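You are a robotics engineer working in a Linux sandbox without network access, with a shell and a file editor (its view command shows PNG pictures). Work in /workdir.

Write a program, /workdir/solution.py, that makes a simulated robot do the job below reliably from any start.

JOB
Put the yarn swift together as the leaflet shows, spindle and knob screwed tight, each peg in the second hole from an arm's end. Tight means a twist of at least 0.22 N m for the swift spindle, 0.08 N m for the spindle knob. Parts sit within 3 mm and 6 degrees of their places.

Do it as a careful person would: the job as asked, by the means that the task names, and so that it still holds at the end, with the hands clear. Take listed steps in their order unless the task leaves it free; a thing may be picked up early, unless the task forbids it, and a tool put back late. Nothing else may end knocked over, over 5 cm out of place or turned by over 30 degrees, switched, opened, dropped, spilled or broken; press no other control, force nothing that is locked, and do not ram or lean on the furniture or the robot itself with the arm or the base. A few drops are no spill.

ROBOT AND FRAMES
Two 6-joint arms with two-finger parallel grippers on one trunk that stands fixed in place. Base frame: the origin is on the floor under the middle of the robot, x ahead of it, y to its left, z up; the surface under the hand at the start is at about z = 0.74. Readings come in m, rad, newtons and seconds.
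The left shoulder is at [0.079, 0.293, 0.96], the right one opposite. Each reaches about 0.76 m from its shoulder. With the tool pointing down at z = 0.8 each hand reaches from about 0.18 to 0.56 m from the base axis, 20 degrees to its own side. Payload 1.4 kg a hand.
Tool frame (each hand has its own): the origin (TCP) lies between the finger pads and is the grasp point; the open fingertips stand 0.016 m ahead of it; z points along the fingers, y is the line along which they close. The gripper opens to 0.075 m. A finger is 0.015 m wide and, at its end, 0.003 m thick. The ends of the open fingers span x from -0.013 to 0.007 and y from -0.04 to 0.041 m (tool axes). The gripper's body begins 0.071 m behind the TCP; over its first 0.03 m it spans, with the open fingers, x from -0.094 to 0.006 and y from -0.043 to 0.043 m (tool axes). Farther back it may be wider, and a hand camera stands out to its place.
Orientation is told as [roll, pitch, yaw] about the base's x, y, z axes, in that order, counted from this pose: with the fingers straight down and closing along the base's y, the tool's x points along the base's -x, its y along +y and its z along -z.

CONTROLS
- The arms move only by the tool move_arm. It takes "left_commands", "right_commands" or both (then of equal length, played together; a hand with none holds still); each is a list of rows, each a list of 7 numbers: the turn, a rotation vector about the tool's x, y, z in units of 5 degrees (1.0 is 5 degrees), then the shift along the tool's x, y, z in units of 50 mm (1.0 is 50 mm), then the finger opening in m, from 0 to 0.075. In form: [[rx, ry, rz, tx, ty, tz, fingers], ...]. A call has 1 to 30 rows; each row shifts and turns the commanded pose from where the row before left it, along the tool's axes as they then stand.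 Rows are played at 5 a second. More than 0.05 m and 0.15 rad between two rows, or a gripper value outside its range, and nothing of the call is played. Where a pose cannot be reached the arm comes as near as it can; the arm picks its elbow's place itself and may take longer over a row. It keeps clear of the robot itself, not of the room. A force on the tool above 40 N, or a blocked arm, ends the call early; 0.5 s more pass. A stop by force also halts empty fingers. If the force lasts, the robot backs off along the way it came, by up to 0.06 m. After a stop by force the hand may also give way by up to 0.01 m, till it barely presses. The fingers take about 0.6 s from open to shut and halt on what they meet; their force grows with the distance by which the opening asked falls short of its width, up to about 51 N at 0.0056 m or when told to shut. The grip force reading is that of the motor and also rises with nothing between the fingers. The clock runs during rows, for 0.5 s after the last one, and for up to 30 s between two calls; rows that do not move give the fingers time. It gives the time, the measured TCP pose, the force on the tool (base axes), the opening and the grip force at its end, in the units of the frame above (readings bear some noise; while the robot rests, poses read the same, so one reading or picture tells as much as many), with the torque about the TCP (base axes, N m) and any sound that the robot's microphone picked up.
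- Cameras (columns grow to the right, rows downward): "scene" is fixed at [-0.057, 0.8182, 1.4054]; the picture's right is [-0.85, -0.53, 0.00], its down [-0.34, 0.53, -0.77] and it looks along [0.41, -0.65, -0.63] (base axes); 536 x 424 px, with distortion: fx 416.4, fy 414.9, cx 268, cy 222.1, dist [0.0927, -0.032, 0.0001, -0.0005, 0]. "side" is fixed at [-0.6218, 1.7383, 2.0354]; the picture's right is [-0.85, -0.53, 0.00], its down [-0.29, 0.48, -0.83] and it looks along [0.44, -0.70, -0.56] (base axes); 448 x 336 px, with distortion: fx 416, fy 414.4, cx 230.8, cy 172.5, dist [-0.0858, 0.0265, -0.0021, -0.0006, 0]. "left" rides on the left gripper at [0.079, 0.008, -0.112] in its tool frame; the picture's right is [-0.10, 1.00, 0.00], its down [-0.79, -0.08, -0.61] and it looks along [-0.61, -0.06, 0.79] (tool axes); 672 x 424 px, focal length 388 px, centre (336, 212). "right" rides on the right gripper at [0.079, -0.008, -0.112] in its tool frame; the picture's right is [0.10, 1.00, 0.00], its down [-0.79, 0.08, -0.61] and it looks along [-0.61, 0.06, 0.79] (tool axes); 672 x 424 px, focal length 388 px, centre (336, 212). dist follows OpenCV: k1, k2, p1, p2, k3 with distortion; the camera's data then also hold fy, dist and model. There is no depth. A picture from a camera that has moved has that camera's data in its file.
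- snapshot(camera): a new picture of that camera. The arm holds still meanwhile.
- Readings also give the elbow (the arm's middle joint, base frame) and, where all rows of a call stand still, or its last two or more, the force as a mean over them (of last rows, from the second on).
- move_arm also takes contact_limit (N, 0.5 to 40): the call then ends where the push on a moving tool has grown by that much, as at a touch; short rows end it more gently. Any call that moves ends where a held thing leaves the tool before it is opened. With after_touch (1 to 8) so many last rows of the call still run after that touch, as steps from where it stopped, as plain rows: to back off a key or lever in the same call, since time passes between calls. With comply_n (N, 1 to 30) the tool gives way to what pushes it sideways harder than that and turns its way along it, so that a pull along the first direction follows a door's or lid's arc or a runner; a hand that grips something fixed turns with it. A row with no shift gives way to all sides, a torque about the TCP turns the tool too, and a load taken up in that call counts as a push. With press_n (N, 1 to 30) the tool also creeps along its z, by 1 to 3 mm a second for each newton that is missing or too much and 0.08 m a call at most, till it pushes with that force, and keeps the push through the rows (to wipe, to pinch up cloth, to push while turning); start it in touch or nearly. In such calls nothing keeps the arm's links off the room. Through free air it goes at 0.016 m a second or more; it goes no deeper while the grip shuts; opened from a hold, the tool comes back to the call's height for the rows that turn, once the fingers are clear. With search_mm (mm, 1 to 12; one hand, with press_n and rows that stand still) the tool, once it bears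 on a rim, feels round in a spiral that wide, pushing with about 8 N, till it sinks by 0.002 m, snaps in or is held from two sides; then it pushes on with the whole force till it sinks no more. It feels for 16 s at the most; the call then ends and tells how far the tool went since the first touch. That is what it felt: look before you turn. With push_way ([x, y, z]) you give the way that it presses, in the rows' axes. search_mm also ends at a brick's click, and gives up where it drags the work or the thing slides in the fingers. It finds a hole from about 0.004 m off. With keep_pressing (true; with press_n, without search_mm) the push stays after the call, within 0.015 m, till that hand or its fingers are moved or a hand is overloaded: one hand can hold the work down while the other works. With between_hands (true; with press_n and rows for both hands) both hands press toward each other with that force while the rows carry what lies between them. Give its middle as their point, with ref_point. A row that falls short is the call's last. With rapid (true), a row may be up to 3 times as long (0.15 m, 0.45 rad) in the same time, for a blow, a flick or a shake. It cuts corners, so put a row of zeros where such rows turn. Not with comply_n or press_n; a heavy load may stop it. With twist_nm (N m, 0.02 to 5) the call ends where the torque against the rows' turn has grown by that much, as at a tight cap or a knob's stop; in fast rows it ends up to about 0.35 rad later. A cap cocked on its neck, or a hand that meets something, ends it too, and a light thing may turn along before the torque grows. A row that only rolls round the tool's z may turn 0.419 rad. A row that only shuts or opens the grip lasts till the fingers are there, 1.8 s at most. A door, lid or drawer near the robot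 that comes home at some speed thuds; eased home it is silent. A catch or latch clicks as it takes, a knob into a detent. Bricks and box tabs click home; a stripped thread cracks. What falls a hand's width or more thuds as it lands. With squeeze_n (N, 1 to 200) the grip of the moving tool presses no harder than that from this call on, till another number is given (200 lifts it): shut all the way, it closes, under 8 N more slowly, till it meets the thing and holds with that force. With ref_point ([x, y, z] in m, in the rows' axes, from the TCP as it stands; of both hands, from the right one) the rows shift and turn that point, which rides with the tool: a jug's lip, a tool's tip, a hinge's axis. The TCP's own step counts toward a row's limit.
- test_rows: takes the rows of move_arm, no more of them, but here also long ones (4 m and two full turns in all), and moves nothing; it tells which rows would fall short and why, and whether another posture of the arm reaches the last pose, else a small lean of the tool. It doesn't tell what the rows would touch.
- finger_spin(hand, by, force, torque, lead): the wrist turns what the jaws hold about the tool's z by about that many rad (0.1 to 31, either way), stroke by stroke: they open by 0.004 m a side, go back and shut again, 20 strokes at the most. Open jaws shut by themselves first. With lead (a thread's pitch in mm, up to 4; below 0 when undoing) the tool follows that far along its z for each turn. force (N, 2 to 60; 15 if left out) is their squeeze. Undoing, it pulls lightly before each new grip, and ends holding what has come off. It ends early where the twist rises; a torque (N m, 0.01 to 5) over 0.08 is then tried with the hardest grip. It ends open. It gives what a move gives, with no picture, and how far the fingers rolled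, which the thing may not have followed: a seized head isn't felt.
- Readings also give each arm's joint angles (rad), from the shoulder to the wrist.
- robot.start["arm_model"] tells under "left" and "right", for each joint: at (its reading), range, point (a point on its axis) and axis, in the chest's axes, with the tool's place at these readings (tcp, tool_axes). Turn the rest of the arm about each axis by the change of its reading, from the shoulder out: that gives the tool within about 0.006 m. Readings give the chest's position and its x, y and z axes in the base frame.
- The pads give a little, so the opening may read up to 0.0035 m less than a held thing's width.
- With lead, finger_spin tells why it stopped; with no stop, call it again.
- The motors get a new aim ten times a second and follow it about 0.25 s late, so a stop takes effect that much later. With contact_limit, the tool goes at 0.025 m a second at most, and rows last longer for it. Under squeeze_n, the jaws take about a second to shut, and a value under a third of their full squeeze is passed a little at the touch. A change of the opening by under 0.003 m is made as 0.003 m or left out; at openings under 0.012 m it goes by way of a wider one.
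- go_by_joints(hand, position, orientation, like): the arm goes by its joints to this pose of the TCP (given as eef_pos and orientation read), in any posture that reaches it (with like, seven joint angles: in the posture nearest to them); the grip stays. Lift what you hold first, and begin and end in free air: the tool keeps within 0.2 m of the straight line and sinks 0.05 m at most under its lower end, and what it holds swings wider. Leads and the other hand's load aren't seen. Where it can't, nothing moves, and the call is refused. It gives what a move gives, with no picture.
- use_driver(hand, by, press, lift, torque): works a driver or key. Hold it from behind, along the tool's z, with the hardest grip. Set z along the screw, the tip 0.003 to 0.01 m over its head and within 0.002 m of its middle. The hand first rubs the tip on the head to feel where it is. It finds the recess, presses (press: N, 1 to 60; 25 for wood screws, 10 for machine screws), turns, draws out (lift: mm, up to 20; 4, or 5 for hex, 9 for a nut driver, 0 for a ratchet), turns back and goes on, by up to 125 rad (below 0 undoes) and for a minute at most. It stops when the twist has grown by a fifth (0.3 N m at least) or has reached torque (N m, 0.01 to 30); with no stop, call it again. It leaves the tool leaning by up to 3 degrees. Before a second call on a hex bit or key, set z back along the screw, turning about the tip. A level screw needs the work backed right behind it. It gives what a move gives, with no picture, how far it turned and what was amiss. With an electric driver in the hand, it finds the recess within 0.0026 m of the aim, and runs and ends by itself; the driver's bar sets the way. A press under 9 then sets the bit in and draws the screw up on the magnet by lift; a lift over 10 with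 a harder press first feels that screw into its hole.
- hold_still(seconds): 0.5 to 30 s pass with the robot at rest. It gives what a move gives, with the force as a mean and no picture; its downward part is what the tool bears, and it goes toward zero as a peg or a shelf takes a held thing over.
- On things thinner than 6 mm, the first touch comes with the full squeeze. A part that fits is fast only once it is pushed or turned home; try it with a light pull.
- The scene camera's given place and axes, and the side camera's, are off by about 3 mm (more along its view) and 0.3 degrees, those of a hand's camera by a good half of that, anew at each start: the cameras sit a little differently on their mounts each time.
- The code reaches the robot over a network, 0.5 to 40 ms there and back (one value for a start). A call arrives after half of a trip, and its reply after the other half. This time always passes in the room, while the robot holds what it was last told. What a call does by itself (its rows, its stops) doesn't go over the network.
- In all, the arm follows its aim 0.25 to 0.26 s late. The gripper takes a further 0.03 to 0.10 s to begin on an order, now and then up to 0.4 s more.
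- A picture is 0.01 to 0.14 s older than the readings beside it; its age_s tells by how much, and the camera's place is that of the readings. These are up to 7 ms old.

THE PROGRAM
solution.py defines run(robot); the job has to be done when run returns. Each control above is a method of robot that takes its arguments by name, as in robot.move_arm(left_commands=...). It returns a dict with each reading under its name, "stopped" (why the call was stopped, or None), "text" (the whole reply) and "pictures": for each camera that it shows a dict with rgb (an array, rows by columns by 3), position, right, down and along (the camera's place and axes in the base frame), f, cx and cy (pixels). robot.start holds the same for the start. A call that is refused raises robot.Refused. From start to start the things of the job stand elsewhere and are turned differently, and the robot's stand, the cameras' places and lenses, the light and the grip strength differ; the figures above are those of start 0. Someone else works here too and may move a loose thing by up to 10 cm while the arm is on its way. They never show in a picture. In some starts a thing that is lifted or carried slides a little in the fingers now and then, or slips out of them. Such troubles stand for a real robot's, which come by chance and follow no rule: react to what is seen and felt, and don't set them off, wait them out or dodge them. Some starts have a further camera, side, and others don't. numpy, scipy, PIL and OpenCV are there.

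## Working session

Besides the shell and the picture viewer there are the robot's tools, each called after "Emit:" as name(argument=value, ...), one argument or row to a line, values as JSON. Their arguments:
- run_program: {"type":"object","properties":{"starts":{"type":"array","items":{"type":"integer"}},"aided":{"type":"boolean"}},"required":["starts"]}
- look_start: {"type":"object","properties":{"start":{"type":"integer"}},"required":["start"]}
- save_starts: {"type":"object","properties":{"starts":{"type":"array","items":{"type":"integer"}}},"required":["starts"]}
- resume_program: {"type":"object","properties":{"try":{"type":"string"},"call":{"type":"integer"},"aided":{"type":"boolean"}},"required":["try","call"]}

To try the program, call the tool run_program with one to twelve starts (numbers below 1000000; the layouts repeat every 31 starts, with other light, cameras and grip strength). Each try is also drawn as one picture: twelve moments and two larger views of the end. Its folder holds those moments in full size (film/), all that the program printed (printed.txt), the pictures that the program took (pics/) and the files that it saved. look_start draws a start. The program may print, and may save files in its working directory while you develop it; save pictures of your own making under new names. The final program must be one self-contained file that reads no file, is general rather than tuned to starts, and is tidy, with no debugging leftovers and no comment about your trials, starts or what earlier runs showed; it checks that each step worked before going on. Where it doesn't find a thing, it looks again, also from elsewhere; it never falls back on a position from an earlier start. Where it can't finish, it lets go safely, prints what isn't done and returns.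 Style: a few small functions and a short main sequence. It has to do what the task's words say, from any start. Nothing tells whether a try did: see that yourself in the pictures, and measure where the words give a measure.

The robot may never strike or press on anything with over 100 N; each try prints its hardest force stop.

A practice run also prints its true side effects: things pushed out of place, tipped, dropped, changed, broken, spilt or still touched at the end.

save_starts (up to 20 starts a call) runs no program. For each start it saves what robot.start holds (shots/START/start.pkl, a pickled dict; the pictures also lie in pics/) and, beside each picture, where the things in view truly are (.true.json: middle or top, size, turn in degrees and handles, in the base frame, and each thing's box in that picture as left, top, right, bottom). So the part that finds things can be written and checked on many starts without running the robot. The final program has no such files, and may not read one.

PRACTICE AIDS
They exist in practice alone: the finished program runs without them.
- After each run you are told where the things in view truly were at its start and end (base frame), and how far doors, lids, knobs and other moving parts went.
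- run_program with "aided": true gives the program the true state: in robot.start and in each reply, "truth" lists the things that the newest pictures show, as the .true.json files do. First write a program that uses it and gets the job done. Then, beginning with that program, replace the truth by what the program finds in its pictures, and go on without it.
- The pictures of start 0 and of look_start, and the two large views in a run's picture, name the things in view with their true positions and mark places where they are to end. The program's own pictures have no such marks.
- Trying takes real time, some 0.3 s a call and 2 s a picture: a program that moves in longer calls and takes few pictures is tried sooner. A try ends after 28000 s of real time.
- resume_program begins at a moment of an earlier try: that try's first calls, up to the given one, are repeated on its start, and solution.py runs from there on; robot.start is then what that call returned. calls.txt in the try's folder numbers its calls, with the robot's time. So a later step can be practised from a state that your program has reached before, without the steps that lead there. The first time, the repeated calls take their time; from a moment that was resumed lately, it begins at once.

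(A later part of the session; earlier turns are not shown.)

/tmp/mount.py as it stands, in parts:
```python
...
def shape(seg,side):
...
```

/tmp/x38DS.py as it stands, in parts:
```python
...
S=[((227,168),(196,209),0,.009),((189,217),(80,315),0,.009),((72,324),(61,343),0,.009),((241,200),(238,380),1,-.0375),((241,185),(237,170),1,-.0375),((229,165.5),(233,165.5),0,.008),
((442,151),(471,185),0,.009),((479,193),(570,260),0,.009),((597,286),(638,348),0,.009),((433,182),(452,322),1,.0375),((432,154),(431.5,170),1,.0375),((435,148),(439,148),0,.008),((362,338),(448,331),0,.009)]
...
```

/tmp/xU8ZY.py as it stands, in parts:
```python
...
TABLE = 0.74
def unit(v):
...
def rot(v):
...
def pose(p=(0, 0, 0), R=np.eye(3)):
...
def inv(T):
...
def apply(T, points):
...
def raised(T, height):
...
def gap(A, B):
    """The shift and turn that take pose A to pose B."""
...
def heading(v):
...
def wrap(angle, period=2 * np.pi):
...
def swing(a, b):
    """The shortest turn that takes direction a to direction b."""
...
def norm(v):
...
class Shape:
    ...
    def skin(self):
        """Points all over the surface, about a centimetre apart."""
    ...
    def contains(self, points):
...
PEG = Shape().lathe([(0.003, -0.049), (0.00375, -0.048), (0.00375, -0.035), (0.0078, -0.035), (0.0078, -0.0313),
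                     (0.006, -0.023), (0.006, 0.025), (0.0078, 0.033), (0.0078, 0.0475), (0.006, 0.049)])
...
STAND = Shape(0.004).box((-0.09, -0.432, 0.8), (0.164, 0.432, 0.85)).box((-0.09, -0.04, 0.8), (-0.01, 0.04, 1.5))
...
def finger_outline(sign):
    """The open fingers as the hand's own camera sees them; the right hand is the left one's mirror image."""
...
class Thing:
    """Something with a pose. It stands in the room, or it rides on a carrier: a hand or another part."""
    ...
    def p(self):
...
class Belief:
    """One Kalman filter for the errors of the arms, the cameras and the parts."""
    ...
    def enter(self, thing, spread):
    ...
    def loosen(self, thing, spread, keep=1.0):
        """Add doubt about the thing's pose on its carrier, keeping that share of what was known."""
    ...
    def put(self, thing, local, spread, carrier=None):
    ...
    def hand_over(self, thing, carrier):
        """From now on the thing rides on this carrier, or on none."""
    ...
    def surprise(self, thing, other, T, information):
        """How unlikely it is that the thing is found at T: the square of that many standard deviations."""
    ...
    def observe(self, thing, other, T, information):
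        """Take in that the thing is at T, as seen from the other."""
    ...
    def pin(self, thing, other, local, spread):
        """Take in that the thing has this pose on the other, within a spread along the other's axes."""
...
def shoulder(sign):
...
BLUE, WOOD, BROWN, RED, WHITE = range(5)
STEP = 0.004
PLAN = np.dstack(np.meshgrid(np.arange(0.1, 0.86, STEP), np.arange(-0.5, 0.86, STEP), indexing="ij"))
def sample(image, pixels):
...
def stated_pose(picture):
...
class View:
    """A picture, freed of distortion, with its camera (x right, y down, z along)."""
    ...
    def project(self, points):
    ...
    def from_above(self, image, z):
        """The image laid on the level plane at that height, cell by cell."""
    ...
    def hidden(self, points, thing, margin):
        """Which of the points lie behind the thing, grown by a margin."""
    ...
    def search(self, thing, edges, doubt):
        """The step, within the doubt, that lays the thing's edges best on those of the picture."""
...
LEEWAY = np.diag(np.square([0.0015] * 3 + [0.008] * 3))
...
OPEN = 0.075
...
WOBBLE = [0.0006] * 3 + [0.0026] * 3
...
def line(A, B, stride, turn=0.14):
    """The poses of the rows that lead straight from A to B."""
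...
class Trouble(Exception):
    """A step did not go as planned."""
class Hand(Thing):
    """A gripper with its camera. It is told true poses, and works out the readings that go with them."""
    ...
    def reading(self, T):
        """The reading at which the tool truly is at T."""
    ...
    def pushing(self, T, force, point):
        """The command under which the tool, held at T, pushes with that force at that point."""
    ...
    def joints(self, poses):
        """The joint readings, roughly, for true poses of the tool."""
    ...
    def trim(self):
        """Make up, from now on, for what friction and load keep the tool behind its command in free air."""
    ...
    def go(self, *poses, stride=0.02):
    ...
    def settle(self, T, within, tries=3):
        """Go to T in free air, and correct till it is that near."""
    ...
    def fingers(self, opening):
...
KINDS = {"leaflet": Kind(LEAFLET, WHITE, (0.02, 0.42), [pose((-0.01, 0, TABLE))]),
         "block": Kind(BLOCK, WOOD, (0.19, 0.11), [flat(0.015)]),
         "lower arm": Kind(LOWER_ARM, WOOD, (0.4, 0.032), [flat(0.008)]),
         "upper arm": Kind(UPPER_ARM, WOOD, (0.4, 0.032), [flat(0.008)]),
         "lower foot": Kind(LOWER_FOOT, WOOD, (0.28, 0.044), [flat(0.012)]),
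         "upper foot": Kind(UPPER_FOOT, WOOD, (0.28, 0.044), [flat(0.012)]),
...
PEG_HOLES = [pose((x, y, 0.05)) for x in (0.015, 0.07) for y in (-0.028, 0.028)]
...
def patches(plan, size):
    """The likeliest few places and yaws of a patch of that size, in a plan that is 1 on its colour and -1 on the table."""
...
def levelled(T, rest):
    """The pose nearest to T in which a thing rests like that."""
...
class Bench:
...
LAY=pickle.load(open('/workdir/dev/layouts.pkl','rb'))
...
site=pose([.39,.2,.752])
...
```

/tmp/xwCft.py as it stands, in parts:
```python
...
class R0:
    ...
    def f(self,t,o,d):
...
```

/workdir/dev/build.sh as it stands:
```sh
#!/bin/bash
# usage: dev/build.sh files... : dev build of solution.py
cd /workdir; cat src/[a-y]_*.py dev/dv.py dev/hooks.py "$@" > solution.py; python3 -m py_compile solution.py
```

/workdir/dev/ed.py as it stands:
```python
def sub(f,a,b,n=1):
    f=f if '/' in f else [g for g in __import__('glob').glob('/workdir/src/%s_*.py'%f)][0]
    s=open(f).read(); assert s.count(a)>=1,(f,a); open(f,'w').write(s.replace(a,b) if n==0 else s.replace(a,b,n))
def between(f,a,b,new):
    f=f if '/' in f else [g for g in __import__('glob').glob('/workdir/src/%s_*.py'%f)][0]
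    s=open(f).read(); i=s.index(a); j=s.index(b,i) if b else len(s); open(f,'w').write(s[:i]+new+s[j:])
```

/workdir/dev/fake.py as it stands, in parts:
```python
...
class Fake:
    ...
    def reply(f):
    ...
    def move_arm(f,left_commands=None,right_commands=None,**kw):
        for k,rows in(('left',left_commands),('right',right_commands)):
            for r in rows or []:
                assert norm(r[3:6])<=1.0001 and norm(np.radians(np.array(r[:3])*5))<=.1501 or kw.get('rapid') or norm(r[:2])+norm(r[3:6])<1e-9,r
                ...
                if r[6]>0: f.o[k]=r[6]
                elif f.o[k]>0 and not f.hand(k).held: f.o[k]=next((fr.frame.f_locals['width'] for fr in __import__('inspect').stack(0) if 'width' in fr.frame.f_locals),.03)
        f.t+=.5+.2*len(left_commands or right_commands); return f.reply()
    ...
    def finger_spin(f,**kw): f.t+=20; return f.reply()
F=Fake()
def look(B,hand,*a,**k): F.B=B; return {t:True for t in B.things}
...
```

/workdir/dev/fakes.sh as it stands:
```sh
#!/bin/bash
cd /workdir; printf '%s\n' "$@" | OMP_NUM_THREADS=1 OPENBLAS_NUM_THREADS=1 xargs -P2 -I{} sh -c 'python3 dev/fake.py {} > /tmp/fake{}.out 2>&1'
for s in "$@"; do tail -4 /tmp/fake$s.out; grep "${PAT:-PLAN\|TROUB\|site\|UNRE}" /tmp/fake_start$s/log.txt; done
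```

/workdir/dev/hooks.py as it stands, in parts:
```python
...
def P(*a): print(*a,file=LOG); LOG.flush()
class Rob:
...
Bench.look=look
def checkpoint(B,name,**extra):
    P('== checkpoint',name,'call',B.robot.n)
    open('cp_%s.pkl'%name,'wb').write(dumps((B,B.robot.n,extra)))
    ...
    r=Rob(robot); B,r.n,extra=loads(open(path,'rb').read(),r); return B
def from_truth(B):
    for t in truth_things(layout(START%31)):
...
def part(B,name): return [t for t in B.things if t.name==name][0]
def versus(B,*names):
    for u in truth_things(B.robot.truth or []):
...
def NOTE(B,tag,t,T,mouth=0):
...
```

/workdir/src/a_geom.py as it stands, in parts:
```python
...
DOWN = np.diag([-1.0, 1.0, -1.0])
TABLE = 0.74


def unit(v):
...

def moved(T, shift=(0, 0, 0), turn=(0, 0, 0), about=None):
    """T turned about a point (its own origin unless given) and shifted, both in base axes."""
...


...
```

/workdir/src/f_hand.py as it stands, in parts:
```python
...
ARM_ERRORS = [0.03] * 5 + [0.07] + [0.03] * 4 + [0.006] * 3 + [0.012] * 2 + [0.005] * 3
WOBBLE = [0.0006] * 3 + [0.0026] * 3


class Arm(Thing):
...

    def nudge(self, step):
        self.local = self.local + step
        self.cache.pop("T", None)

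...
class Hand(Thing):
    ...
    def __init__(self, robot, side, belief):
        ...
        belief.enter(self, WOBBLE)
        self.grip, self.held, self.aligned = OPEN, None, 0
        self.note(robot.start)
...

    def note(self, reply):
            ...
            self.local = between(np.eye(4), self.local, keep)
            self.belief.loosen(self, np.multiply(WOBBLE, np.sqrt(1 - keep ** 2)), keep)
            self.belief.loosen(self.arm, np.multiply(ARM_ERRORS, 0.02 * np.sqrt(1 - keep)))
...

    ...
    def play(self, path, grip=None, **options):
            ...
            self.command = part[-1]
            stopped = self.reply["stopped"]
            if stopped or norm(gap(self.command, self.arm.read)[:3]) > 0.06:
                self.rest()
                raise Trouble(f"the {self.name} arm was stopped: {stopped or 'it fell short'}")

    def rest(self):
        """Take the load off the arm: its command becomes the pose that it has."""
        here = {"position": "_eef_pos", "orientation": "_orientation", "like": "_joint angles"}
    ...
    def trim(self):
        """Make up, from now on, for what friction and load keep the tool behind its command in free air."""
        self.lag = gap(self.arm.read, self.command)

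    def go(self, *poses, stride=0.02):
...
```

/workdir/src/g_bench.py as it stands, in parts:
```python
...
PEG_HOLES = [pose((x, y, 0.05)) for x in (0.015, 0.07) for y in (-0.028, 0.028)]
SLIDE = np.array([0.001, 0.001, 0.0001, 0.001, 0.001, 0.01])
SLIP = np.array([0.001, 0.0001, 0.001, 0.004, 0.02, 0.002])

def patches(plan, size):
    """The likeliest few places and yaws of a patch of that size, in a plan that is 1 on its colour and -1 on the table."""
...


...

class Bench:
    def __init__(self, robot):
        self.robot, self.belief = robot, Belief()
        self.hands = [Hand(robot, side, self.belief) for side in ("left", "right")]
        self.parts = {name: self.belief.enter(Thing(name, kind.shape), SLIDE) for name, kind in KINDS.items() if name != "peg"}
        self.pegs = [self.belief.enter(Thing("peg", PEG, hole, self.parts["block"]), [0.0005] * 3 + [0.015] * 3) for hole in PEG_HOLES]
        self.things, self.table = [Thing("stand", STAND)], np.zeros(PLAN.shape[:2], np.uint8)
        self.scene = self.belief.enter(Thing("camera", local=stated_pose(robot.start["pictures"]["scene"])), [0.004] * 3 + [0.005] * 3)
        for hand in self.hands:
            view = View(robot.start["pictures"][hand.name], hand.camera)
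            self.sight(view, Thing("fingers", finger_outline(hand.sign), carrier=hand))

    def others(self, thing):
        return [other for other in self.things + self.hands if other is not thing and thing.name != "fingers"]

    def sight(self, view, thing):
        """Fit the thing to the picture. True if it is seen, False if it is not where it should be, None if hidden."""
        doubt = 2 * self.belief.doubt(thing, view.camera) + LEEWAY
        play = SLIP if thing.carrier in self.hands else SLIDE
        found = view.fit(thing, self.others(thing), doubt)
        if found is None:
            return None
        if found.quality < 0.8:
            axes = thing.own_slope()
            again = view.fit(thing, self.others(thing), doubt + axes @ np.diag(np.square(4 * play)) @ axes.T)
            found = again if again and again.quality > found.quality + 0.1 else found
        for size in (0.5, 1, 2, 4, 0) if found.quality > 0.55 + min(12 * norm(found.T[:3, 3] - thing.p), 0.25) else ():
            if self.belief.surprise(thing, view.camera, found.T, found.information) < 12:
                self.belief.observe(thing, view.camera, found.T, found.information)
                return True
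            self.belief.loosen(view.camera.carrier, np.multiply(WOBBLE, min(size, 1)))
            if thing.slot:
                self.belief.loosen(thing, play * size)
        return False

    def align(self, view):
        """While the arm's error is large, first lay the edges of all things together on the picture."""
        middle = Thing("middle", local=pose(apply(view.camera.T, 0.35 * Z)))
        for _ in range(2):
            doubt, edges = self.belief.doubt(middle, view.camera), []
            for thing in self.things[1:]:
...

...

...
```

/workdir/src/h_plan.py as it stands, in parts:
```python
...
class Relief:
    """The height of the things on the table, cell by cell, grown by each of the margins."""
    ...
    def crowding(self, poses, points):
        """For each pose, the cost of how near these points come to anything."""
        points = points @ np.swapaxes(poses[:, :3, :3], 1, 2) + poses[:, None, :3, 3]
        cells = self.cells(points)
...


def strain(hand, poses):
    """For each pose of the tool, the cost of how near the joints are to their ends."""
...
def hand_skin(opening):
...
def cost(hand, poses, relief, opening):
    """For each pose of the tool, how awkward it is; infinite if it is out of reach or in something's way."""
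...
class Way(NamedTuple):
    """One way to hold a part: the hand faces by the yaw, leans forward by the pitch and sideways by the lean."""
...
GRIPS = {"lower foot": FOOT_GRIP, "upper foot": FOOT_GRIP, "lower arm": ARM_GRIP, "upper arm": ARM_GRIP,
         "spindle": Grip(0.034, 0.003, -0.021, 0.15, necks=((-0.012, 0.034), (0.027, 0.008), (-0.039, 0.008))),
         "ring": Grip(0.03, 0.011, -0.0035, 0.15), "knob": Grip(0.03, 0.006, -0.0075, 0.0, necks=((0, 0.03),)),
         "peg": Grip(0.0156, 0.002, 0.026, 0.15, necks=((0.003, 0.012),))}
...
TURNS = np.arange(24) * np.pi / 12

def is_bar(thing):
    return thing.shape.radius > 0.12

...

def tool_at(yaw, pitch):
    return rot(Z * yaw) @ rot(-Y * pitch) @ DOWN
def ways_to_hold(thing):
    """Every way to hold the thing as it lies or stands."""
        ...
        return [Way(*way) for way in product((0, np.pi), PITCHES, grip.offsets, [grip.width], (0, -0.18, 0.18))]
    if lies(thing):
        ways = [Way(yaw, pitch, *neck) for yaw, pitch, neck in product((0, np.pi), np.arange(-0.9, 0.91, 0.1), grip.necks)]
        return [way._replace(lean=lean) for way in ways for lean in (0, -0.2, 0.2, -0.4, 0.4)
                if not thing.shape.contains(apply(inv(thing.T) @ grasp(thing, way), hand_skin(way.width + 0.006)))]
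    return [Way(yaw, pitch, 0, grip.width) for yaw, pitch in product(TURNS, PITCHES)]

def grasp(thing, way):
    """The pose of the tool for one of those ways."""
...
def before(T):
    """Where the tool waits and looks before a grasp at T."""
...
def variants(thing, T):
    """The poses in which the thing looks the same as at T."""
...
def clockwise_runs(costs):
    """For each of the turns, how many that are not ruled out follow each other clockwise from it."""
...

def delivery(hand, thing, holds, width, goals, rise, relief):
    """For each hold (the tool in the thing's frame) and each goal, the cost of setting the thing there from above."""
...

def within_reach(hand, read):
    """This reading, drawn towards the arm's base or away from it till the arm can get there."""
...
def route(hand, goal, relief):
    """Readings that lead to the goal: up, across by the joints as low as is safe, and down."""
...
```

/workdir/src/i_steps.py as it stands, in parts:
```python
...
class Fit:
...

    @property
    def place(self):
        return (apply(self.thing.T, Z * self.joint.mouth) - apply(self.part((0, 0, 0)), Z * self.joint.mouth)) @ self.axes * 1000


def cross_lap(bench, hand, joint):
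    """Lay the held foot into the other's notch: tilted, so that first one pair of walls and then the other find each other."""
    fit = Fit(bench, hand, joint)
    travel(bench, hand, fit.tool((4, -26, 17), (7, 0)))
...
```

```bash
cd /workdir; PYTHONPATH=dev python3 - <<'E'
from ed import *
sub('c','''    def nudge(self, step):
        self.local = moved(self.local, step[:3], step[3:])
''','''    @property
    def chain(self):
        """The thing, its carrier, and so on."""
        return [self] + (self.carrier.chain if self.carrier else [])

    def nudge(self, step):
        self.local = moved(self.local, step[:3], step[3:])
''')
sub('f','self.grip, self.held, self.aligned = OPEN, None, 0','self.grip, self.held, self.aligned = OPEN, None, False')
sub('f','''            stopped = self.reply["stopped"]
            if stopped or norm(gap(self.command, self.arm.read)[:3]) > 0.06:
                self.rest()
                raise Trouble(f"the {self.name} arm was stopped: {stopped or 'it fell short'}")
''','''            stopped = self.reply["stopped"]
            if stopped or norm(gap(self.command, self.arm.read)[:3]) > 0.06:
                self.rest()
                raise Trouble(f"the {self.name} arm was stopped: {stopped or 'it fell short'}")
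            if self.held and self.opening < 0.003:
                raise Trouble(f"the {self.held.name} has slipped out")
''')
sub('f','''        self.lag = gap(self.arm.read, self.command)
''','''        self.lag = np.clip(gap(self.arm.read, self.command), -MOST_LAG, MOST_LAG)
''')
sub('f','WOBBLE = [0.0006] * 3 + [0.0026] * 3\n','WOBBLE = np.array([0.0006] * 3 + [0.0026] * 3)\nMOST_LAG = np.array([0.01] * 3 + [0.04] * 3)\n')
sub('f','np.multiply(WOBBLE, np.sqrt(1 - keep ** 2))','WOBBLE * np.sqrt(1 - keep ** 2)')

between('g','SLIDE = np.array','def patches','''
# How things tend to move on their carriers: on the table, in the fingers, on their seats, and the arms on the ring.
SLIDE = np.array([0.001, 0.001, 0.0001, 0.001, 0.001, 0.01])
SLIP = np.array([0.001, 0.0001, 0.001, 0.004, 0.02, 0.002])
RATTLE = np.array([0.0002, 0.0002, 0.0005, 0.004, 0.004, 0.002])
SPIN = np.array([0.0001, 0.0001, 0.0002, 0.006, 0.006, 0.02])


def play(thing):
    if thing.carrier is None:
        return SLIDE * [1, 1, 1, 1, 1, 4 if lies(thing) else 1]
    return SLIP if isinstance(thing.carrier, Hand) else SPIN if thing.name == "lower arm" else RATTLE


def is_bar(thing):
    return thing.shape.radius > 0.12


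def lies(thing):
    return abs(thing.T[2, 2]) < 0.6


''')
between('h','def is_bar(thing):','def tool_at','')
between('g','class Bench:',None,'''class Bench:
    """The hands, the things on the table, and what the cameras have told about them."""

    def __init__(self, robot):
        self.robot, self.belief, self.view = robot, Belief(), None
        self.hands = [Hand(robot, side, self.belief) for side in ("left", "right")]
        self.parts = {name: self.belief.enter(Thing(name, kind.shape), SLIDE) for name, kind in KINDS.items() if name != "peg"}
        self.pegs = [self.belief.enter(Thing("peg", PEG, hole, self.parts["block"]), 3 * RATTLE) for hole in PEG_HOLES]
        self.stand, self.lost = Thing("stand", STAND), list(self.parts.values())
        self.table, self.site = np.zeros(PLAN.shape[:2], np.uint8), None
        for hand in self.hands:
            view = View(robot.start["pictures"][hand.name], hand.camera)
            self.sight(view, Thing("fingers", finger_outline(hand.sign), carrier=hand), [])

    @property
    def things(self):
        """All things whose place is known."""
        return [thing for thing in [*self.parts.values(), *self.pegs] if thing.chain[-1] not in self.lost]

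    def around(self, thing):
        return [other for other in self.things + self.hands + [self.stand] if other is not thing]

    def forget(self, thing):
        self.belief.hand_over(thing, None)
        self.lost += [thing] * (thing not in self.lost)

    def shake(self, thing, size):
        """The thing, or whatever it stands on, may have moved."""
        for link in thing.chain:
            if link.name in KINDS:
                self.belief.loosen(link, play(link) * size)

    def sight(self, view, thing, others):
        """Fit the thing to the picture. True if it is seen, False if it is not where it should be, None if hidden."""
        found = view.fit(thing, others, 2 * self.belief.doubt(thing, view.camera) + LEEWAY)
        if found is None:
            return None
        if found.quality < 0.8:
            known = self.belief.P.copy()
            self.shake(thing, 3)
            again = view.fit(thing, others, 2 * self.belief.doubt(thing, view.camera) + LEEWAY)
            found, self.belief.P = again if again and again.quality > found.quality + 0.1 else found, known
        for size in (0.5, 1, 2, 4, 0) if found.quality > 0.55 + min(12 * norm(found.T[:3, 3] - thing.p), 0.25) else ():
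            if self.belief.surprise(thing, view.camera, found.T, found.information) < 12:
                self.belief.observe(thing, view.camera, found.T, found.information)
                return True
            self.belief.loosen(view.camera.carrier, WOBBLE * min(size, 1))
            self.shake(thing, size)
        return False

    def align(self, view):
        """While an arm's error is still large, lay the edges of all things together on its picture."""
        middle = Thing("middle", local=pose(apply(view.camera.T, 0.35 * Z)))
        for _ in range(2):
            doubt, edges = self.belief.doubt(middle, view.camera), []
            for thing in self.things:
                edges.append(view.edges(thing, self.around(thing)))
                edges[-1][0][:, :3] = apply(thing.T, edges[-1][0][:, :3]) - middle.p
            if np.trace(doubt[:3, :3]) > 0.012 ** 2 and sum(len(rows) for rows, _, _ in edges) > 80:
                step = view.search(middle, [np.concatenate(part) for part in zip(*edges)], doubt)
                self.belief.observe(middle, view.camera, moved(middle.T, step[:3], step[3:]), 4 * np.linalg.inv(doubt))

    def follow(self, view, arm):
        """The mounted arms spin freely: try this one at every turn."""
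        lower = self.parts["lower arm"]
        start, best = lower.local, (0.75, None)
        for turn in np.arange(-7, 8) * (0.11 if self.parts["upper arm"].carrier is lower else 0.21):
            lower.local = moved(start, turn=Z * turn)
            found = view.fit(arm, self.around(arm), 2 * self.belief.doubt(arm, view.camera) + LEEWAY + np.diag([0] * 5 + [0.003]))
            if found and found.count > 60 and found.quality > best[0]:
                best = (found.quality, moved(lower.local, turn=Z * gap(arm.T, found.T)[5]))
        lower.local = start if best[1] is None else best[1]
        self.belief.loosen(lower, SPIN)

    def look(self, hand):
        """Take a picture with this hand, and fit all known things to it."""
        self.view = view = hand.picture()
        lower, seen = self.parts["lower arm"], {}
        if hand.held:
            self.belief.loosen(hand.held, SLIP * 0.3)
        if lower.carrier is self.parts["spindle"]:
            self.belief.loosen(lower, SPIN * 0.5)
        if not hand.aligned:
            self.align(view)
        shown = {thing: len(view.edges(thing, [hand])[0]) for thing in self.things if thing.name != "leaflet"}
        for again in (False, True):
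            for thing in sorted(shown, key=shown.get, reverse=True):
                if shown[thing] and seen.get(thing, False) is False:
                    if again and shown[thing] > 100 and is_bar(thing) and self.parts["spindle"] in thing.chain:
                        self.follow(view, thing)
                    seen[thing] = self.sight(view, thing, self.around(thing))
        hand.aligned |= sum(map(bool, seen.values())) > 1
        return seen

    def candidates(self, view, colours, thing):
        """Poses at which the picture has the thing's colour and no known thing accounts for it; each with its rest."""
        kind = KINDS[thing.name]
        image = colours[..., kind.colour] - colours[..., BLUE]
        for other in self.things:
            for _, corners in other.shape.hulls if KINDS[other.name].colour == kind.colour else ():
                cv2.fillConvexPoly(image, cv2.convexHull(view.project(apply(other.T, corners)).clip(-999, 1999).astype(np.int32)), 0)
        for rest in kind.rests:
            ways = {"peg": 2, "block": 2}.get(thing.name, 12 if abs(rest[2, 2]) < 0.6 else 1)
            for place, way in itertools.product(patches(view.from_above(image, rest[2, 3]), kind.patch), range(ways)):
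                yield place @ pose(R=rot(Z * 2 * np.pi * way / ways)) @ rest, rest

    def find(self, view, thing):
        """Search the whole picture for a lost thing. The pegs tell which way round their block is."""
        colours, last, best = view.colours(), thing.local, (0.7, None)
        self.table |= view.from_above(colours[..., BLUE], TABLE) > 0.9
        riders = [other for other in [*self.parts.values(), *self.pegs] if thing in other.chain[1:]]
        for thing.local, rest in self.candidates(view, colours, thing):
            spread = np.array([0.007, 0.007, 0.001] + ([0.15] * 3 if lies(thing) else [0.005, 0.005, 0.04]))
            level = np.diag([0, 0, 1, 1, 1, 0])
            doubt = level @ self.belief.doubt(Thing("place", local=thing.T), view.camera) @ level + np.diag(spread ** 2)
            found = view.fit(thing, self.around(thing) + riders, doubt)
            if found and found.count > 20 and found.quality > 0.7 and eigh(found.information[:2, :2])[0][0] > 0.005 ** -2:
                pegs = [apply(found.T @ inv(thing.T) @ peg.T, Z * z) for peg in riders if peg.name == "peg" for z in (-0.02, 0, 0.02)]
                score = found.quality + (sample(colours[..., BROWN], view.project(np.array(pegs))).mean() if pegs else 0)
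                best = max(best, (score, found, rest, spread), key=lambda entry: entry[0])
        thing.local = last
        if best[1]:
            _, found, rest, spread = best
            self.belief.put(thing, levelled(found.T, rest), spread * [10, 10, 0.3, 1, 1, 5])
            self.belief.observe(thing, view.camera, found.T, found.information)
            self.lost.remove(thing)

    def on_table(self, poses, points):
        """For each pose, whether all these points are over what was seen of the table's top."""
        top = cv2.morphologyEx(np.pad(self.table, 30), cv2.MORPH_CLOSE, np.ones((45, 45), np.uint8))[30:-30, 30:-30]
        cells = np.round((spread_out(poses, points)[..., :2] - PLAN[0, 0]) / STEP).astype(int).clip(0, np.array(top.shape) - 1)
        return top[cells[..., 0], cells[..., 1]].all(1)
''')
sub('a','''def moved(T,''','''def spread_out(poses, points):
    """The points at each of the poses."""
    return points @ np.swapaxes(poses[:, :3, :3], 1, 2) + poses[:, None, :3, 3]


def moved(T,''')
sub('h','points = points @ np.swapaxes(poses[:, :3, :3], 1, 2) + poses[:, None, :3, 3]','points = spread_out(poses, points)')
between('h','    if lies(thing):\n        ways = [Way','    return [Way(yaw, pitch, 0, grip.width)','''    if lies(thing):
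        ways = [Way(yaw, pitch, *neck) for yaw, pitch, neck in product((0, np.pi), np.arange(-0.9, 0.91, 0.1), grip.necks)]
        ways = [way for way in ways if not thing.shape.contains(apply(inv(thing.T) @ grasp(thing, way), hand_skin(way.width + 0.006)))]
        return [way._replace(lean=lean) for way in ways for lean in (0, -0.2, 0.2, -0.4, 0.4)]
''')
between('h','def delivery(','def within_reach','''def delivery(hand, thing, hold, goal, rise, relief):
    """For each variant of the goal, the cost of setting the thing there from above. The hold is the tool in its frame."""
    poses = variants(thing, goal) @ hold
    above = poses + rise * np.outer([0, 0, 1, 0], [0, 0, 0, 1])
    pitch, grip = np.arctan2(-poses[:, 2, 0], -poses[:, 2, 2]), GRIPS[thing.name]
    total = strain(hand, above) / 2 + 1.5 * np.abs(pitch - grip.pitch) + 4 * np.maximum(pitch - 0.7, 0) + 8 * np.abs(poses[:, 2, 1])
    reached = np.isfinite(total)
    total[reached] += cost(hand, poses[reached], relief, grip.width + 0.012)
    if thing.name == "knob" and goal[2, 3] > TABLE + 0.05:
        total += 0.5 * np.maximum(14 - clockwise_runs(total), 0)
    return total


def dislike(thing, way):
    if is_bar(thing):
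        return 15 * abs(way.offset) + (way.offset < 0) + 15 * abs(way.lean)
    return 4 * abs(way.lean) + 2 * (way.width < 0.01)


def pickups(hands, thing, relief):
    """The ways in which the hands can get hold of the thing: cost, hand and way."""
    found = []
    for opening, group in itertools.groupby(sorted(ways_to_hold(thing), key=lambda way: way.opening), lambda way: way.opening):
        ways = list(group)
        poses = np.array([grasp(thing, way) for way in ways])
        waits = np.array([before(T) for T in poses])
        for hand in hands:
            total = [dislike(thing, way) for way in ways] + cost(hand, poses, relief, opening) + cost(hand, waits, relief, opening) / 3
            total += 0.15 * np.nan_to_num(np.abs(hand.joints(waits) - hand.joints(hand.T))).max(1)
            found += [(value, hand, way) for value, way in zip(total, ways) if np.isfinite(value)]
    return sorted(found, key=lambda option: option[0])


def plan_move(options, thing, goal, rise, relief):
    """Of these pickups, the cheapest one that also takes the thing to the goal: cost, hand and way."""
    best, known = (np.inf, None, None), {}
    if np.isinf(relief.crowding(raised(thing.T, 0.04)[None], thing.shape.skin)):
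        return best
    for value, hand, way in options:
        if value >= best[0]:
            break
        key = (hand, way[1:4]) if not is_bar(thing) and not lies(thing) else (hand, way[:4])
        if key not in known:
            known[key] = delivery(hand, thing, inv(thing.T) @ grasp(thing, way._replace(lean=0)), goal, rise, relief).min()
        if value + known[key] < best[0]:
            best = (value + known[key], hand, way)
    return best


''')
open('src/i_steps.py','w').write('''

# ---------------------------------------------------------------- looking round

LOOKOUTS = [np.array([x, y, TABLE]) for x in (0.27, 0.42, 0.57) for y in (-0.3, -0.05, 0.2, 0.45)]


def obstacles(bench, *but):
    return Relief([thing for thing in bench.things + [bench.stand] if thing not in but])


def park(bench, hand):
    aside = pose([0.17, 0.56 * hand.sign, 0.95], tool_at(1.15 * hand.sign, 0.1))
    if norm(hand.p - aside[:3, 3]) > 0.08:
        hand.lag = np.zeros(6)
        hand.play(route(hand, aside, obstacles(bench, hand.held)))


def travel(bench, hand, T):
    """Bring the tool to T, after getting the other hand out of the way."""
    park(bench, bench.hands[hand is bench.hands[0]])
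    hand.lag = np.zeros(6)
    hand.play(route(hand, T, obstacles(bench, hand.held)))


def look_at(bench, point):
    """Look at the point from above, with an empty hand, and search that picture for whatever is lost."""
    relief, best = obstacles(bench), (np.inf, None, None)
    for hand in bench.hands:
        sight = apply(hand.camera.local, 0.33 * unit([0, -0.22, 1]))
        poses = np.array([pose(point - R @ sight, R) for R in itertools.starmap(tool_at, itertools.product(TURNS, (-0.15, 0, 0.2)))])
        total = cost(hand, poses, relief, OPEN) + 0.3 * np.nan_to_num(np.abs(hand.joints(poses) - hand.joints(hand.T))).max(1)
        if not hand.held and total.min() < best[0]:
            best = (total.min(), hand, poses[total.argmin()])
    _, hand, T = best
    if hand is None:
        return {}
    hand.grip = OPEN
    travel(bench, hand, T)
    seen = bench.look(hand)
    for thing in list(bench.lost):
        bench.find(bench.view, thing)
    return seen


def locate(bench, thing):
    """If the thing is lost, look for it: first where it was last, then all over the table."""
    last = np.r_[thing.p[:2], TABLE]
    points = sorted(LOOKOUTS, key=lambda point: norm(point - last))
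    for point in [last] * (thing.p[2] > 0) + points + [point + [0.06, 0.11, 0] for point in points]:
        if thing in bench.things:
            return
        look_at(bench, point)
    raise Trouble(f"the {thing.name} is nowhere to be seen")


def tell_apart(bench, kind):
    """The two feet differ only in the side that their notch is on, and so do the two arms."""
    lower, upper = bench.parts["lower " + kind], bench.parts["upper " + kind]
    margin = 0
    for thing, other, sign in ((lower, upper, 1), (upper, lower, -1)):
        if abs(margin) < 12:
            look_at(bench, thing.p)
            doubt = 2 * bench.belief.doubt(thing, bench.view.camera) + LEEWAY
            fits = [bench.view.fit(Thing(kind, twin.shape, thing.T), bench.around(thing), doubt) for twin in (thing, other)]
            margin += sign * sum(k * found.count * (found.met - 0.5) for k, found in zip((1, -1), fits) if all(fits))
            P('>> twins', kind, round(margin), [f and (round(f.met, 2), f.count) for f in fits])  #D
    if margin < 0:
        lower.name, upper.name, lower.shape, upper.shape = upper.name, lower.name, upper.shape, lower.shape
        bench.parts.update({lower.name: lower, upper.name: upper})


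def survey(bench):
    """Find everything: large things in the scene picture, the rest with the hands' cameras."""
    picture = bench.robot.start["pictures"]["scene"]
    scene = View(picture, bench.belief.enter(Thing("camera", local=stated_pose(picture)), [0.004] * 3 + [0.005] * 3))
    for thing in list(bench.lost):
        if thing.shape.radius > 0.1:
            bench.find(scene, thing)
    for hand in bench.hands:
        bench.look(hand)
        for thing in list(bench.lost):
            bench.find(bench.view, thing)
    for name in ("block", "spindle"):
        bench.forget(bench.parts[name])
        locate(bench, bench.parts[name])
    for thing in bench.parts.values():
        locate(bench, thing)
    tell_apart(bench, "foot")
    tell_apart(bench, "arm")


def must_see(bench, hand, thing):
    """Look, and make sure that the thing is where it should be."""
    seen = bench.look(hand)
    if seen.get(thing) is False and thing is not hand.held:
        loose = thing.carrier is None or thing.carrier.name == "block" and seen.get(thing.carrier)
        if loose or not any(seen.get(other) for other in seen if other.chain[-1] is thing.chain[-1]):
            bench.forget(thing if loose else thing.chain[-1])
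            raise Trouble(f"the {thing.name} is not where it was")


# ---------------------------------------------------------------- taking parts and setting them down

def reach_for(bench, hand, thing, way):
    """Put the open fingers round the thing."""
    hand.grip = way.opening
    travel(bench, hand, before(grasp(thing, way)))
    must_see(bench, hand, thing)
    hand.trim()
    hand.go(raised(grasp(thing, way), 0.02), raised(grasp(thing, way), 0.005))
    must_see(bench, hand, thing)
    hand.settle(grasp(thing, way), 0.001, tries=2)


def close_on(bench, hand, thing, width):
    """Shut the fingers, which centres the thing between them and turns it flat against them."""
    hand.fingers(0)
    if abs(hand.opening - width) > 0.004:
        bench.shake(thing, 3)
        raise Trouble(f"the fingers have not closed on the {thing.name}")
    local = inv(hand.T) @ thing.T
    if is_bar(thing):
        local = moved(local, turn=swing(local[:3, 1], Y * np.sign(local[1, 1])))
    else:
        local = moved(local, turn=swing(local[:3, 2], unit(local[:3, 2] * [1, 0, 1])))
    ahead = np.r_[unit(np.cross(hand.T[:3, 1], Z)) @ hand.T[:3, :3], 0, 0, 0]
    spread = np.vstack([np.diag([0.0007, 0.0007, 0.0007, 0.008, 0.02, 0.008]), 0.0015 * ahead])
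    bench.belief.put(thing, moved(local, -Y * local[1, 3]), spread, hand)
    hand.held = thing


def lift(hand, height):
    """Straight up at first, then on to that height as near to straight as the arm can."""
    top = within_reach(hand, hand.reading(raised(hand.T, height)))
    start = raised(hand.arm.read, min(height, 0.02))
    hand.play(line(hand.arm.read, start, 0.012) + ([] if top is None else line(start, top, 0.015)))


def take(bench, hand, thing, way):
    reach_for(bench, hand, thing, way)
    close_on(bench, hand, thing, way.width)
    lift(hand, 0.035)
    bench.look(hand)


def let_go(bench, hand, carrier=None):
    thing, hand.held = hand.held, None
    hand.fingers(hand.opening + 0.014)
    bench.belief.hand_over(thing, carrier)
    bench.belief.loosen(thing, [0.001] * 3 + [0.01] * 3)


def withdraw(bench, hand):
    lift(hand, 0.045)
    return bench.look(hand)


def best_variant(bench, hand, goal, rise):
    thing = hand.held
    costs = delivery(hand, thing, inv(thing.local), goal, rise, obstacles(bench, thing))
    if np.isinf(costs.min()):
        raise Trouble(f"the {thing.name} can't be brought to its place as it is held")
    return variants(thing, goal)[costs.argmin()]


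def set_down(bench, hand, goal):
    """Put the held thing on the table."""
    thing = hand.held
    goal = best_variant(bench, hand, goal, 0.02)
    travel(bench, hand, raised(goal, 0.02) @ inv(thing.local))
    bench.look(hand)
    hand.trim()
    hand.go(raised(goal, -0.002) @ inv(thing.local), stride=0.007)
    let_go(bench, hand)
    bench.belief.put(thing, levelled(thing.T, rest_for(thing)), play(thing) * [3, 3, 2, 30 if lies(thing) else 1, 30 if lies(thing) else 1, 3])
    if withdraw(bench, hand).get(thing) is False:
        bench.forget(thing)


# ---------------------------------------------------------------- where to build, and where parts wait

# Half sizes of the rectangles about the site, along the lower foot and across it, that a waiting part has to keep out of.
FEET = [(0.16, 0.045), (0.055, 0.16)]
KEEP_OUT = {"lower foot": [], "upper foot": FEET[:1], "spindle": FEET, "ring": FEET, "lower arm": FEET, "peg": [(0.25, 0.25)],
            "upper arm": FEET + [(0.05, 0.225)], "knob": [(0.24, 0.055), (0.055, 0.24), (0.1, 0.1)]}
CROSS = np.array([(a, b, -0.01) for k in np.linspace(-0.145, 0.145, 15) for w in (-0.03, 0.03) for a, b in ((k, w), (w, k))])
SWEEP = np.array([(r * np.cos(a), r * np.sin(a), 0.052) for r in (0.17, 0.204) for a in np.arange(0, 2 * np.pi, 0.08)])


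def in_the_way(thing, poses):
    """For each of these poses in the site's frame, whether the thing would hinder the work from there."""
    points = np.abs(spread_out(poses, thing.shape.skin)[..., :2])
    return sum(((points < half).all(2).any(1) for half in KEEP_OUT[thing.name]), np.zeros(len(poses), bool))


def choose_site(bench):
    """A place for the lower foot: near both arms, with room for the swift to spin, and with few parts to clear away."""
    foot, loose = bench.parts["lower foot"], [thing for thing in bench.parts.values() if thing.name in KEEP_OUT]
    sites = np.array([levelled(foot.T, rest_for(foot))] + [
        pose((x, y, 0), rot(Z * yaw)) @ rest_for(foot)
        for x, y, yaw in itertools.product(np.arange(0.33, 0.48, 0.0125), np.arange(0.04, 0.36, 0.02), TURNS[:12])])
    relief, places = obstacles(bench, *loose), sites[:, :2, 3]
    total = relief.crowding(sites, SWEEP) + relief.crowding(sites, CROSS) + 50 * ~bench.on_table(sites, CROSS)
    total += 100 * np.maximum(np.linalg.norm(places - shoulder(1)[:2], axis=1) - 0.4, 0)
    total += 25 * np.maximum(np.linalg.norm(places - shoulder(-1)[:2], axis=1) - 0.58, 0)
    total += sum((3 if is_bar(thing) else 2) * in_the_way(thing, np.linalg.inv(sites) @ thing.T) for thing in loose)
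    total[0] -= 1.5
    P('>> site', total.min().round(1), total.argmin(), places[total.argmin()], round(np.degrees(heading(sites[total.argmin(), :3, 0]))))  #D
    return sites[total.argmin()]


def rest_for(thing):
    return KINDS[thing.name].rests[thing.name == "spindle"]


def rests(bench, thing, relief, count):
    """Some free places on the table where the thing can wait."""
    places = RANDOM.uniform([0.24, -0.35, -np.pi], [0.6, 0.6, np.pi], (4000, 3))
    poses = np.array([pose((x, y, 0), rot(Z * yaw)) @ rest_for(thing) for x, y, yaw in places])
    poses = poses[bench.on_table(poses, 1.1 * thing.shape.skin[::3]) & ~in_the_way(thing, inv(bench.site) @ poses)]
    crowding = relief.crowding(poses, thing.shape.skin)
    return poses[np.argsort(crowding, kind="stable")[:min(count, (crowding < 0.5).sum())]]


def plan_relay(bench, thing, goal, rise):
    """The cheapest move to a free place from which the thing can go to the goal, if one is given: cost, hand, way, place."""
    relief, best = obstacles(bench, thing), (np.inf, None, None, None)
    options = pickups(bench.hands, thing, relief)
    for rest in rests(bench, thing, relief, 60) if options else ():
        total, hand, way = plan_move(options, thing, rest, 0.02, relief)
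        if total < best[0]:
            there = Thing(thing.name, thing.shape, rest)
            onward = pickups(bench.hands, there, relief)
            total += plan_move(onward, there, rest if goal is None else goal, rise, relief)[0]
            best = min(best, (total, hand, way, rest), key=lambda plan: plan[0])
    P('PLAN relay', thing.name, '%.1f' % best[0], best[1] and (best[1].name, np.round(best[2], 3), best[3][:2, 3]))  #D
    return best


def put_aside(bench, thing, goal=None, rise=0.02, limit=np.inf):
    """Move the thing to a better place, if that can be done for less than the limit."""
    total, hand, way, rest = plan_relay(bench, thing, goal, rise)
    if total < limit:
        take(bench, hand, thing, way)
        set_down(bench, hand, rest)
    return total < limit


def empty(bench, hand):
    """Set down whatever the hand holds, at the easiest free place."""
    if hand.held:
        relief = obstacles(bench, hand.held)
        places = rests(bench, hand.held, relief, 100)
        costs = [delivery(hand, hand.held, inv(hand.held.local), place, 0.02, relief).min() for place in places]
        if not np.isfinite(costs).any():
            raise Trouble(f"there is no place to set the {hand.held.name} down")
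        set_down(bench, hand, places[np.argmin(costs)])


def fetch(bench, thing, goal, rise):
    """Take the thing up so that it can go to the goal; if no one grasp does that well, move it to a better place first."""
    for hand in bench.hands:
        if hand.held is thing and np.isfinite(delivery(hand, thing, inv(thing.local), goal, rise, obstacles(bench, thing)).min()):
            return hand
        empty(bench, hand)
    for relays in range(3):
        locate(bench, thing)
        relief = obstacles(bench, thing)
        total, hand, way = plan_move(pickups(bench.hands, thing, relief), thing, goal, rise, relief)
        P('PLAN', thing.name, '%.1f' % total, hand and hand.name, way and np.round(way, 3))  #D
        stays = thing.name in ("peg", "spindle") and not lies(thing)
        if total < 6 + 3 * relays or stays and hand or not put_aside(bench, thing, goal, rise, total - 1.5):
            break
    else:
        hand = None
    if hand is None:
        raise Trouble(f"the {thing.name} can't be brought to its place")
    take(bench, hand, thing, way)
    return hand


def lay_foot(bench):
    """Clear a site, and lay the lower foot there."""
    foot = bench.parts["lower foot"]
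    for thing in bench.parts.values():
        locate(bench, thing)
    bench.site = choose_site(bench)
    for thing in sorted(bench.parts.values(), key=lambda thing: thing.shape.radius):
        if thing.name in KEEP_OUT and in_the_way(thing, inv(bench.site)[None] @ thing.T)[0] and not put_aside(bench, thing):
            raise Trouble(f"the {thing.name} can't be cleared away")
    if norm(gap(foot.T, bench.site)) > 0.01:
        set_down(bench, fetch(bench, foot, bench.site, 0.02), bench.site)
    locate(bench, foot)
    if norm(foot.p - bench.site[:3, 3]) > 0.015:
        raise Trouble("the lower foot is not at its site")
''')
open('src/j_fit.py','w').write('''

# ---------------------------------------------------------------- fitting parts

class Joint(NamedTuple):
    """Where a part goes on its base."""
    base: Thing
    seat: np.ndarray
    entry: float  # how far above its seat the part begins to engage
    mouth: float = 0.0  # where on the part's axis that happens
    male: bool = False
    rest: float = 0.0  # how far above its seat it stays until it is screwed down


def height(thing, joint):
    return (inv(joint.base.T @ joint.seat) @ thing.T)[2, 3]


class Fit:
    """The held part over its seat. Places are in mm from where it begins to engage, leans in degrees, pushes in N."""

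    def __init__(self, bench, hand, joint):
        self.bench, self.hand, self.thing, self.joint = bench, hand, hand.held, joint
        goal = best_variant(bench, hand, raised(joint.base.T @ joint.seat, joint.rest), joint.entry + 0.02)
        self.seat = inv(joint.base.T) @ raised(goal, -joint.rest)
        tool = goal @ inv(self.thing.local)
        ahead = unit(np.cross(tool[:3, 1], Z))
        ahead *= -1 if is_bar(self.thing) and ahead @ (tool - goal)[:3, 3] < -0.01 else 1
        self.axes = np.column_stack([ahead, np.cross(Z, ahead), Z])

    def part(self, place, lean=(0, 0), yaw=0):
        T = moved(self.joint.base.T @ self.seat, self.axes @ place / 1000 + Z * self.joint.entry)
        return moved(T, turn=self.axes @ np.radians([-lean[1], lean[0], yaw]), about=apply(T, Z * self.joint.mouth))

    def tool(self, *where):
        return self.part(*where) @ inv(self.thing.local)

    @property
    def place(self):
        return (apply(self.thing.T, Z * self.joint.mouth) - apply(self.part((0, 0, 0)), Z * self.joint.mouth)) @ self.axes * 1000

    def play(self, *steps):
        """Each step is a place, then a lean, a push and a yaw if there are any."""
        def command(place, lean=(0, 0), push=(0, 0, 0), yaw=0):
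            return self.hand.pushing(self.tool(place, lean, yaw), self.axes @ push, apply(self.part(place), Z * self.joint.mouth))
        self.hand.play([command(*step) for step in steps])

    def look(self, shaken=0.0):
        self.bench.shake(self.joint.base, shaken)
        must_see(self.bench, self.hand, self.joint.base)

    def back_off(self, *where):
        self.hand.go(raised(self.hand.T, 0.01 - self.place[2] / 1000), self.tool(*where), stride=0.012)

    def peck(self, u, v, gain):
        """Lift the part well clear and set it down lightly. Coming down the same way each time, it errs alike, which is learnt."""
        hand, yaw = self.hand, 3 * is_bar(self.thing)
        self.play(*[[(u, v, h), (0, 0), (0, 0, 0), yaw * max(h - 6, 0) / 10] for h in (16, 16, 10, 6, 3, 0, -2)],
                  [(u, v, -1), (0, 0), (0, 0, -2)])
        error = gap(hand.T, self.tool((u, v, self.place[2])))
        P('>> peck', self.thing.name, np.round([u, v], 1), self.place.round(1), np.degrees(error[3:] @ self.axes).round(1))  #D
        hand.lag = np.clip(hand.lag + gain * error * [1, 1, 0, 0.5, 0.5, 1], -MOST_LAG, MOST_LAG)

    def feel(self):
        """Touch down beside the hole. The height found there also corrects the range, which the camera judges poorly."""
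        self.peck(0, 6, 0.8)
        self.look(0.5)
        thing, error = self.thing, self.place[2] / 1000
        P('>> feel', self.place.round(1))  #D
        if abs(error) < 0.006:
            self.bench.belief.loosen(thing, [np.r_[unit(thing.local[:3, 3] - self.hand.camera.local[:3, 3]) * error, 0, 0, 0]])
            self.bench.belief.observe(thing, self.joint.base, raised(thing.T, -error), np.diag([0, 0, 0.0003 ** -2, 0, 0, 0]))

    def push_home(self):
        """Press the engaged part down, rocking it a little. True if it gets near its seat."""
        depth = (self.joint.rest - self.joint.entry) * 1000
        for push in (3, 5):
            heights = np.linspace(self.place[2], depth, int(abs(depth - self.place[2]) / 4) + 2)
            self.play(*[[(0, 0, h), (np.cos(2 * k), np.sin(2 * k)), (0, 0, -0.7)] for k, h in enumerate(heights)],
                      [(0, 0, depth), (0, 0), (0, 0, -push)], [(0, 0, depth)])
            self.look(1)
            P('>> home', self.place.round(1), round(depth, 1))  #D
            if self.place[2] < depth + 2.5:
                return True
        return self.place[2] < -8


def cross_lap(bench, hand, joint):
    """Lay the held foot into the other's notch: tilted, so that first one pair of walls and then the other find each other."""
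    fit = Fit(bench, hand, joint)
    travel(bench, hand, fit.tool((4, -26, 17), (7, 0)))
    for attempt in range(4):
        fit.look(2 * (attempt > 0))
        hand.trim()
        hand.go(fit.tool((4, -12, 8), (7, 0)))
        fit.look()
        hand.trim()
        fit.play([(4, -12, 3), (7, 0)], [(4, -12, -2.5), (7, 0)], [(2, -12, -2.5), (7, 0)], [(0, -12, -2.5), (7, 0), (-1, 0, 0)],
                 [(0, -12, -5), (4, 3), (-1, 0, -0.5)], [(0, -12, -8), (1, 6), (-1, 0, -1)], [(0, -11, -11), (0, 10), (-0.5, 0, -1)],
                 [(0, -10, -12), (0, 11), (0, 0, -1)])
        P('>> lap1', fit.place.round(1))  #D
        if fit.place[2] < -5:
            fit.play([(0, -5, -13), (0, 11), (0, 0.7, -1)], [(0, 0, -14), (0, 11), (0, 1.4, -1)], [(0, 0, -14.5), (0, 11), (0, 2, -1)],
                     [(0, 0, -16), (0, 7), (0, 2, -1.5)], [(0, 0, -17), (0, 3), (0, 2, -2)], [(0, 0, -19), (0, 0), (0, 1.5, -3)],
                     [(0, 0, -21), (0, 0), (0, 0, -5)], [(0, 0, -21), (0, 0), (0, 0, -1)])
            fit.look(3)
            P('>> lap2', fit.place.round(1))  #D
            if height(fit.thing, joint) < 0.003:
                return
        fit.back_off((4, -26, 17), (7, 0))
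    raise Trouble("the feet do not go into each other")


def plug(bench, hand, joint):
    """Put the held part's tenon into its hole, or its hole on the pin. Each try goes where the hole is then likeliest to be."""
    fit, view = Fit(bench, hand, joint), (0, -25 * (not joint.male), 16)
    spots = np.dstack(np.meshgrid(*[np.arange(-20, 21) / 4] * 2, indexing="ij"))
    chance = (1 + ((spots / [2, 1.4]) ** 2).sum(2)) ** -3
    travel(bench, hand, fit.tool(view))
    for _ in range(3):
        fit.look()
        hand.trim()
        hand.go(fit.tool((0, 0, 12)), fit.tool((0, 0, 7)))
        fit.look()
        hand.trim()
        fit.feel()
        for _ in range(10):
            fit.peck(*spots[np.unravel_index(cv2.GaussianBlur(chance, (0, 0), 3).argmax(), chance.shape)], 0.5)
            missed = fit.place[:2]
            fit.look(0.5)
            P('>>   then', fit.place.round(1))  #D
            if fit.place[2] < -min(3, 500 * (joint.entry - joint.rest)) and norm(fit.place[:2]) < 5:
                if fit.push_home():
                    return
                fit.back_off((0, 0, 12))
            else:
                chance *= 1 - 0.7 * np.exp(-((spots - (missed + fit.place[:2]) / 2) ** 2).sum(2))
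        fit.back_off(view)
    raise Trouble(f"the {fit.thing.name} does not go in")


# ---------------------------------------------------------------- screwing

LEAD = 0.00125 / (2 * np.pi)


class Screwing:
    """A hand that turns a part clockwise on its thread. Angles count from where a stroke begins."""

    def __init__(self, bench, hand, thing, joint, hold):
        self.bench, self.hand, self.thing, self.joint, self.width = bench, hand, thing, joint, GRIPS[thing.name].width
        runs = clockwise_runs(cost(hand, variants(thing, thing.T) @ hold, obstacles(bench, thing), self.width + 0.016))
        self.start, self.span = TURNS[runs.argmax()], TURNS[max(runs.max() - 1, 0)]
        self.hold = pose(R=rot(Z * self.start)) @ hold

    @property
    def angle(self):
        return wrap(heading((self.thing.T @ self.hold)[:3, 1]) - heading(self.hand.T[:3, 1]) - 2) + 2

    def path(self, end, press):
        poses = [self.thing.T @ pose(R=rot(-Z * angle)) @ self.hold
                 for angle in np.linspace(self.angle, end, int(abs(end - self.angle) / 0.39) + 2)]
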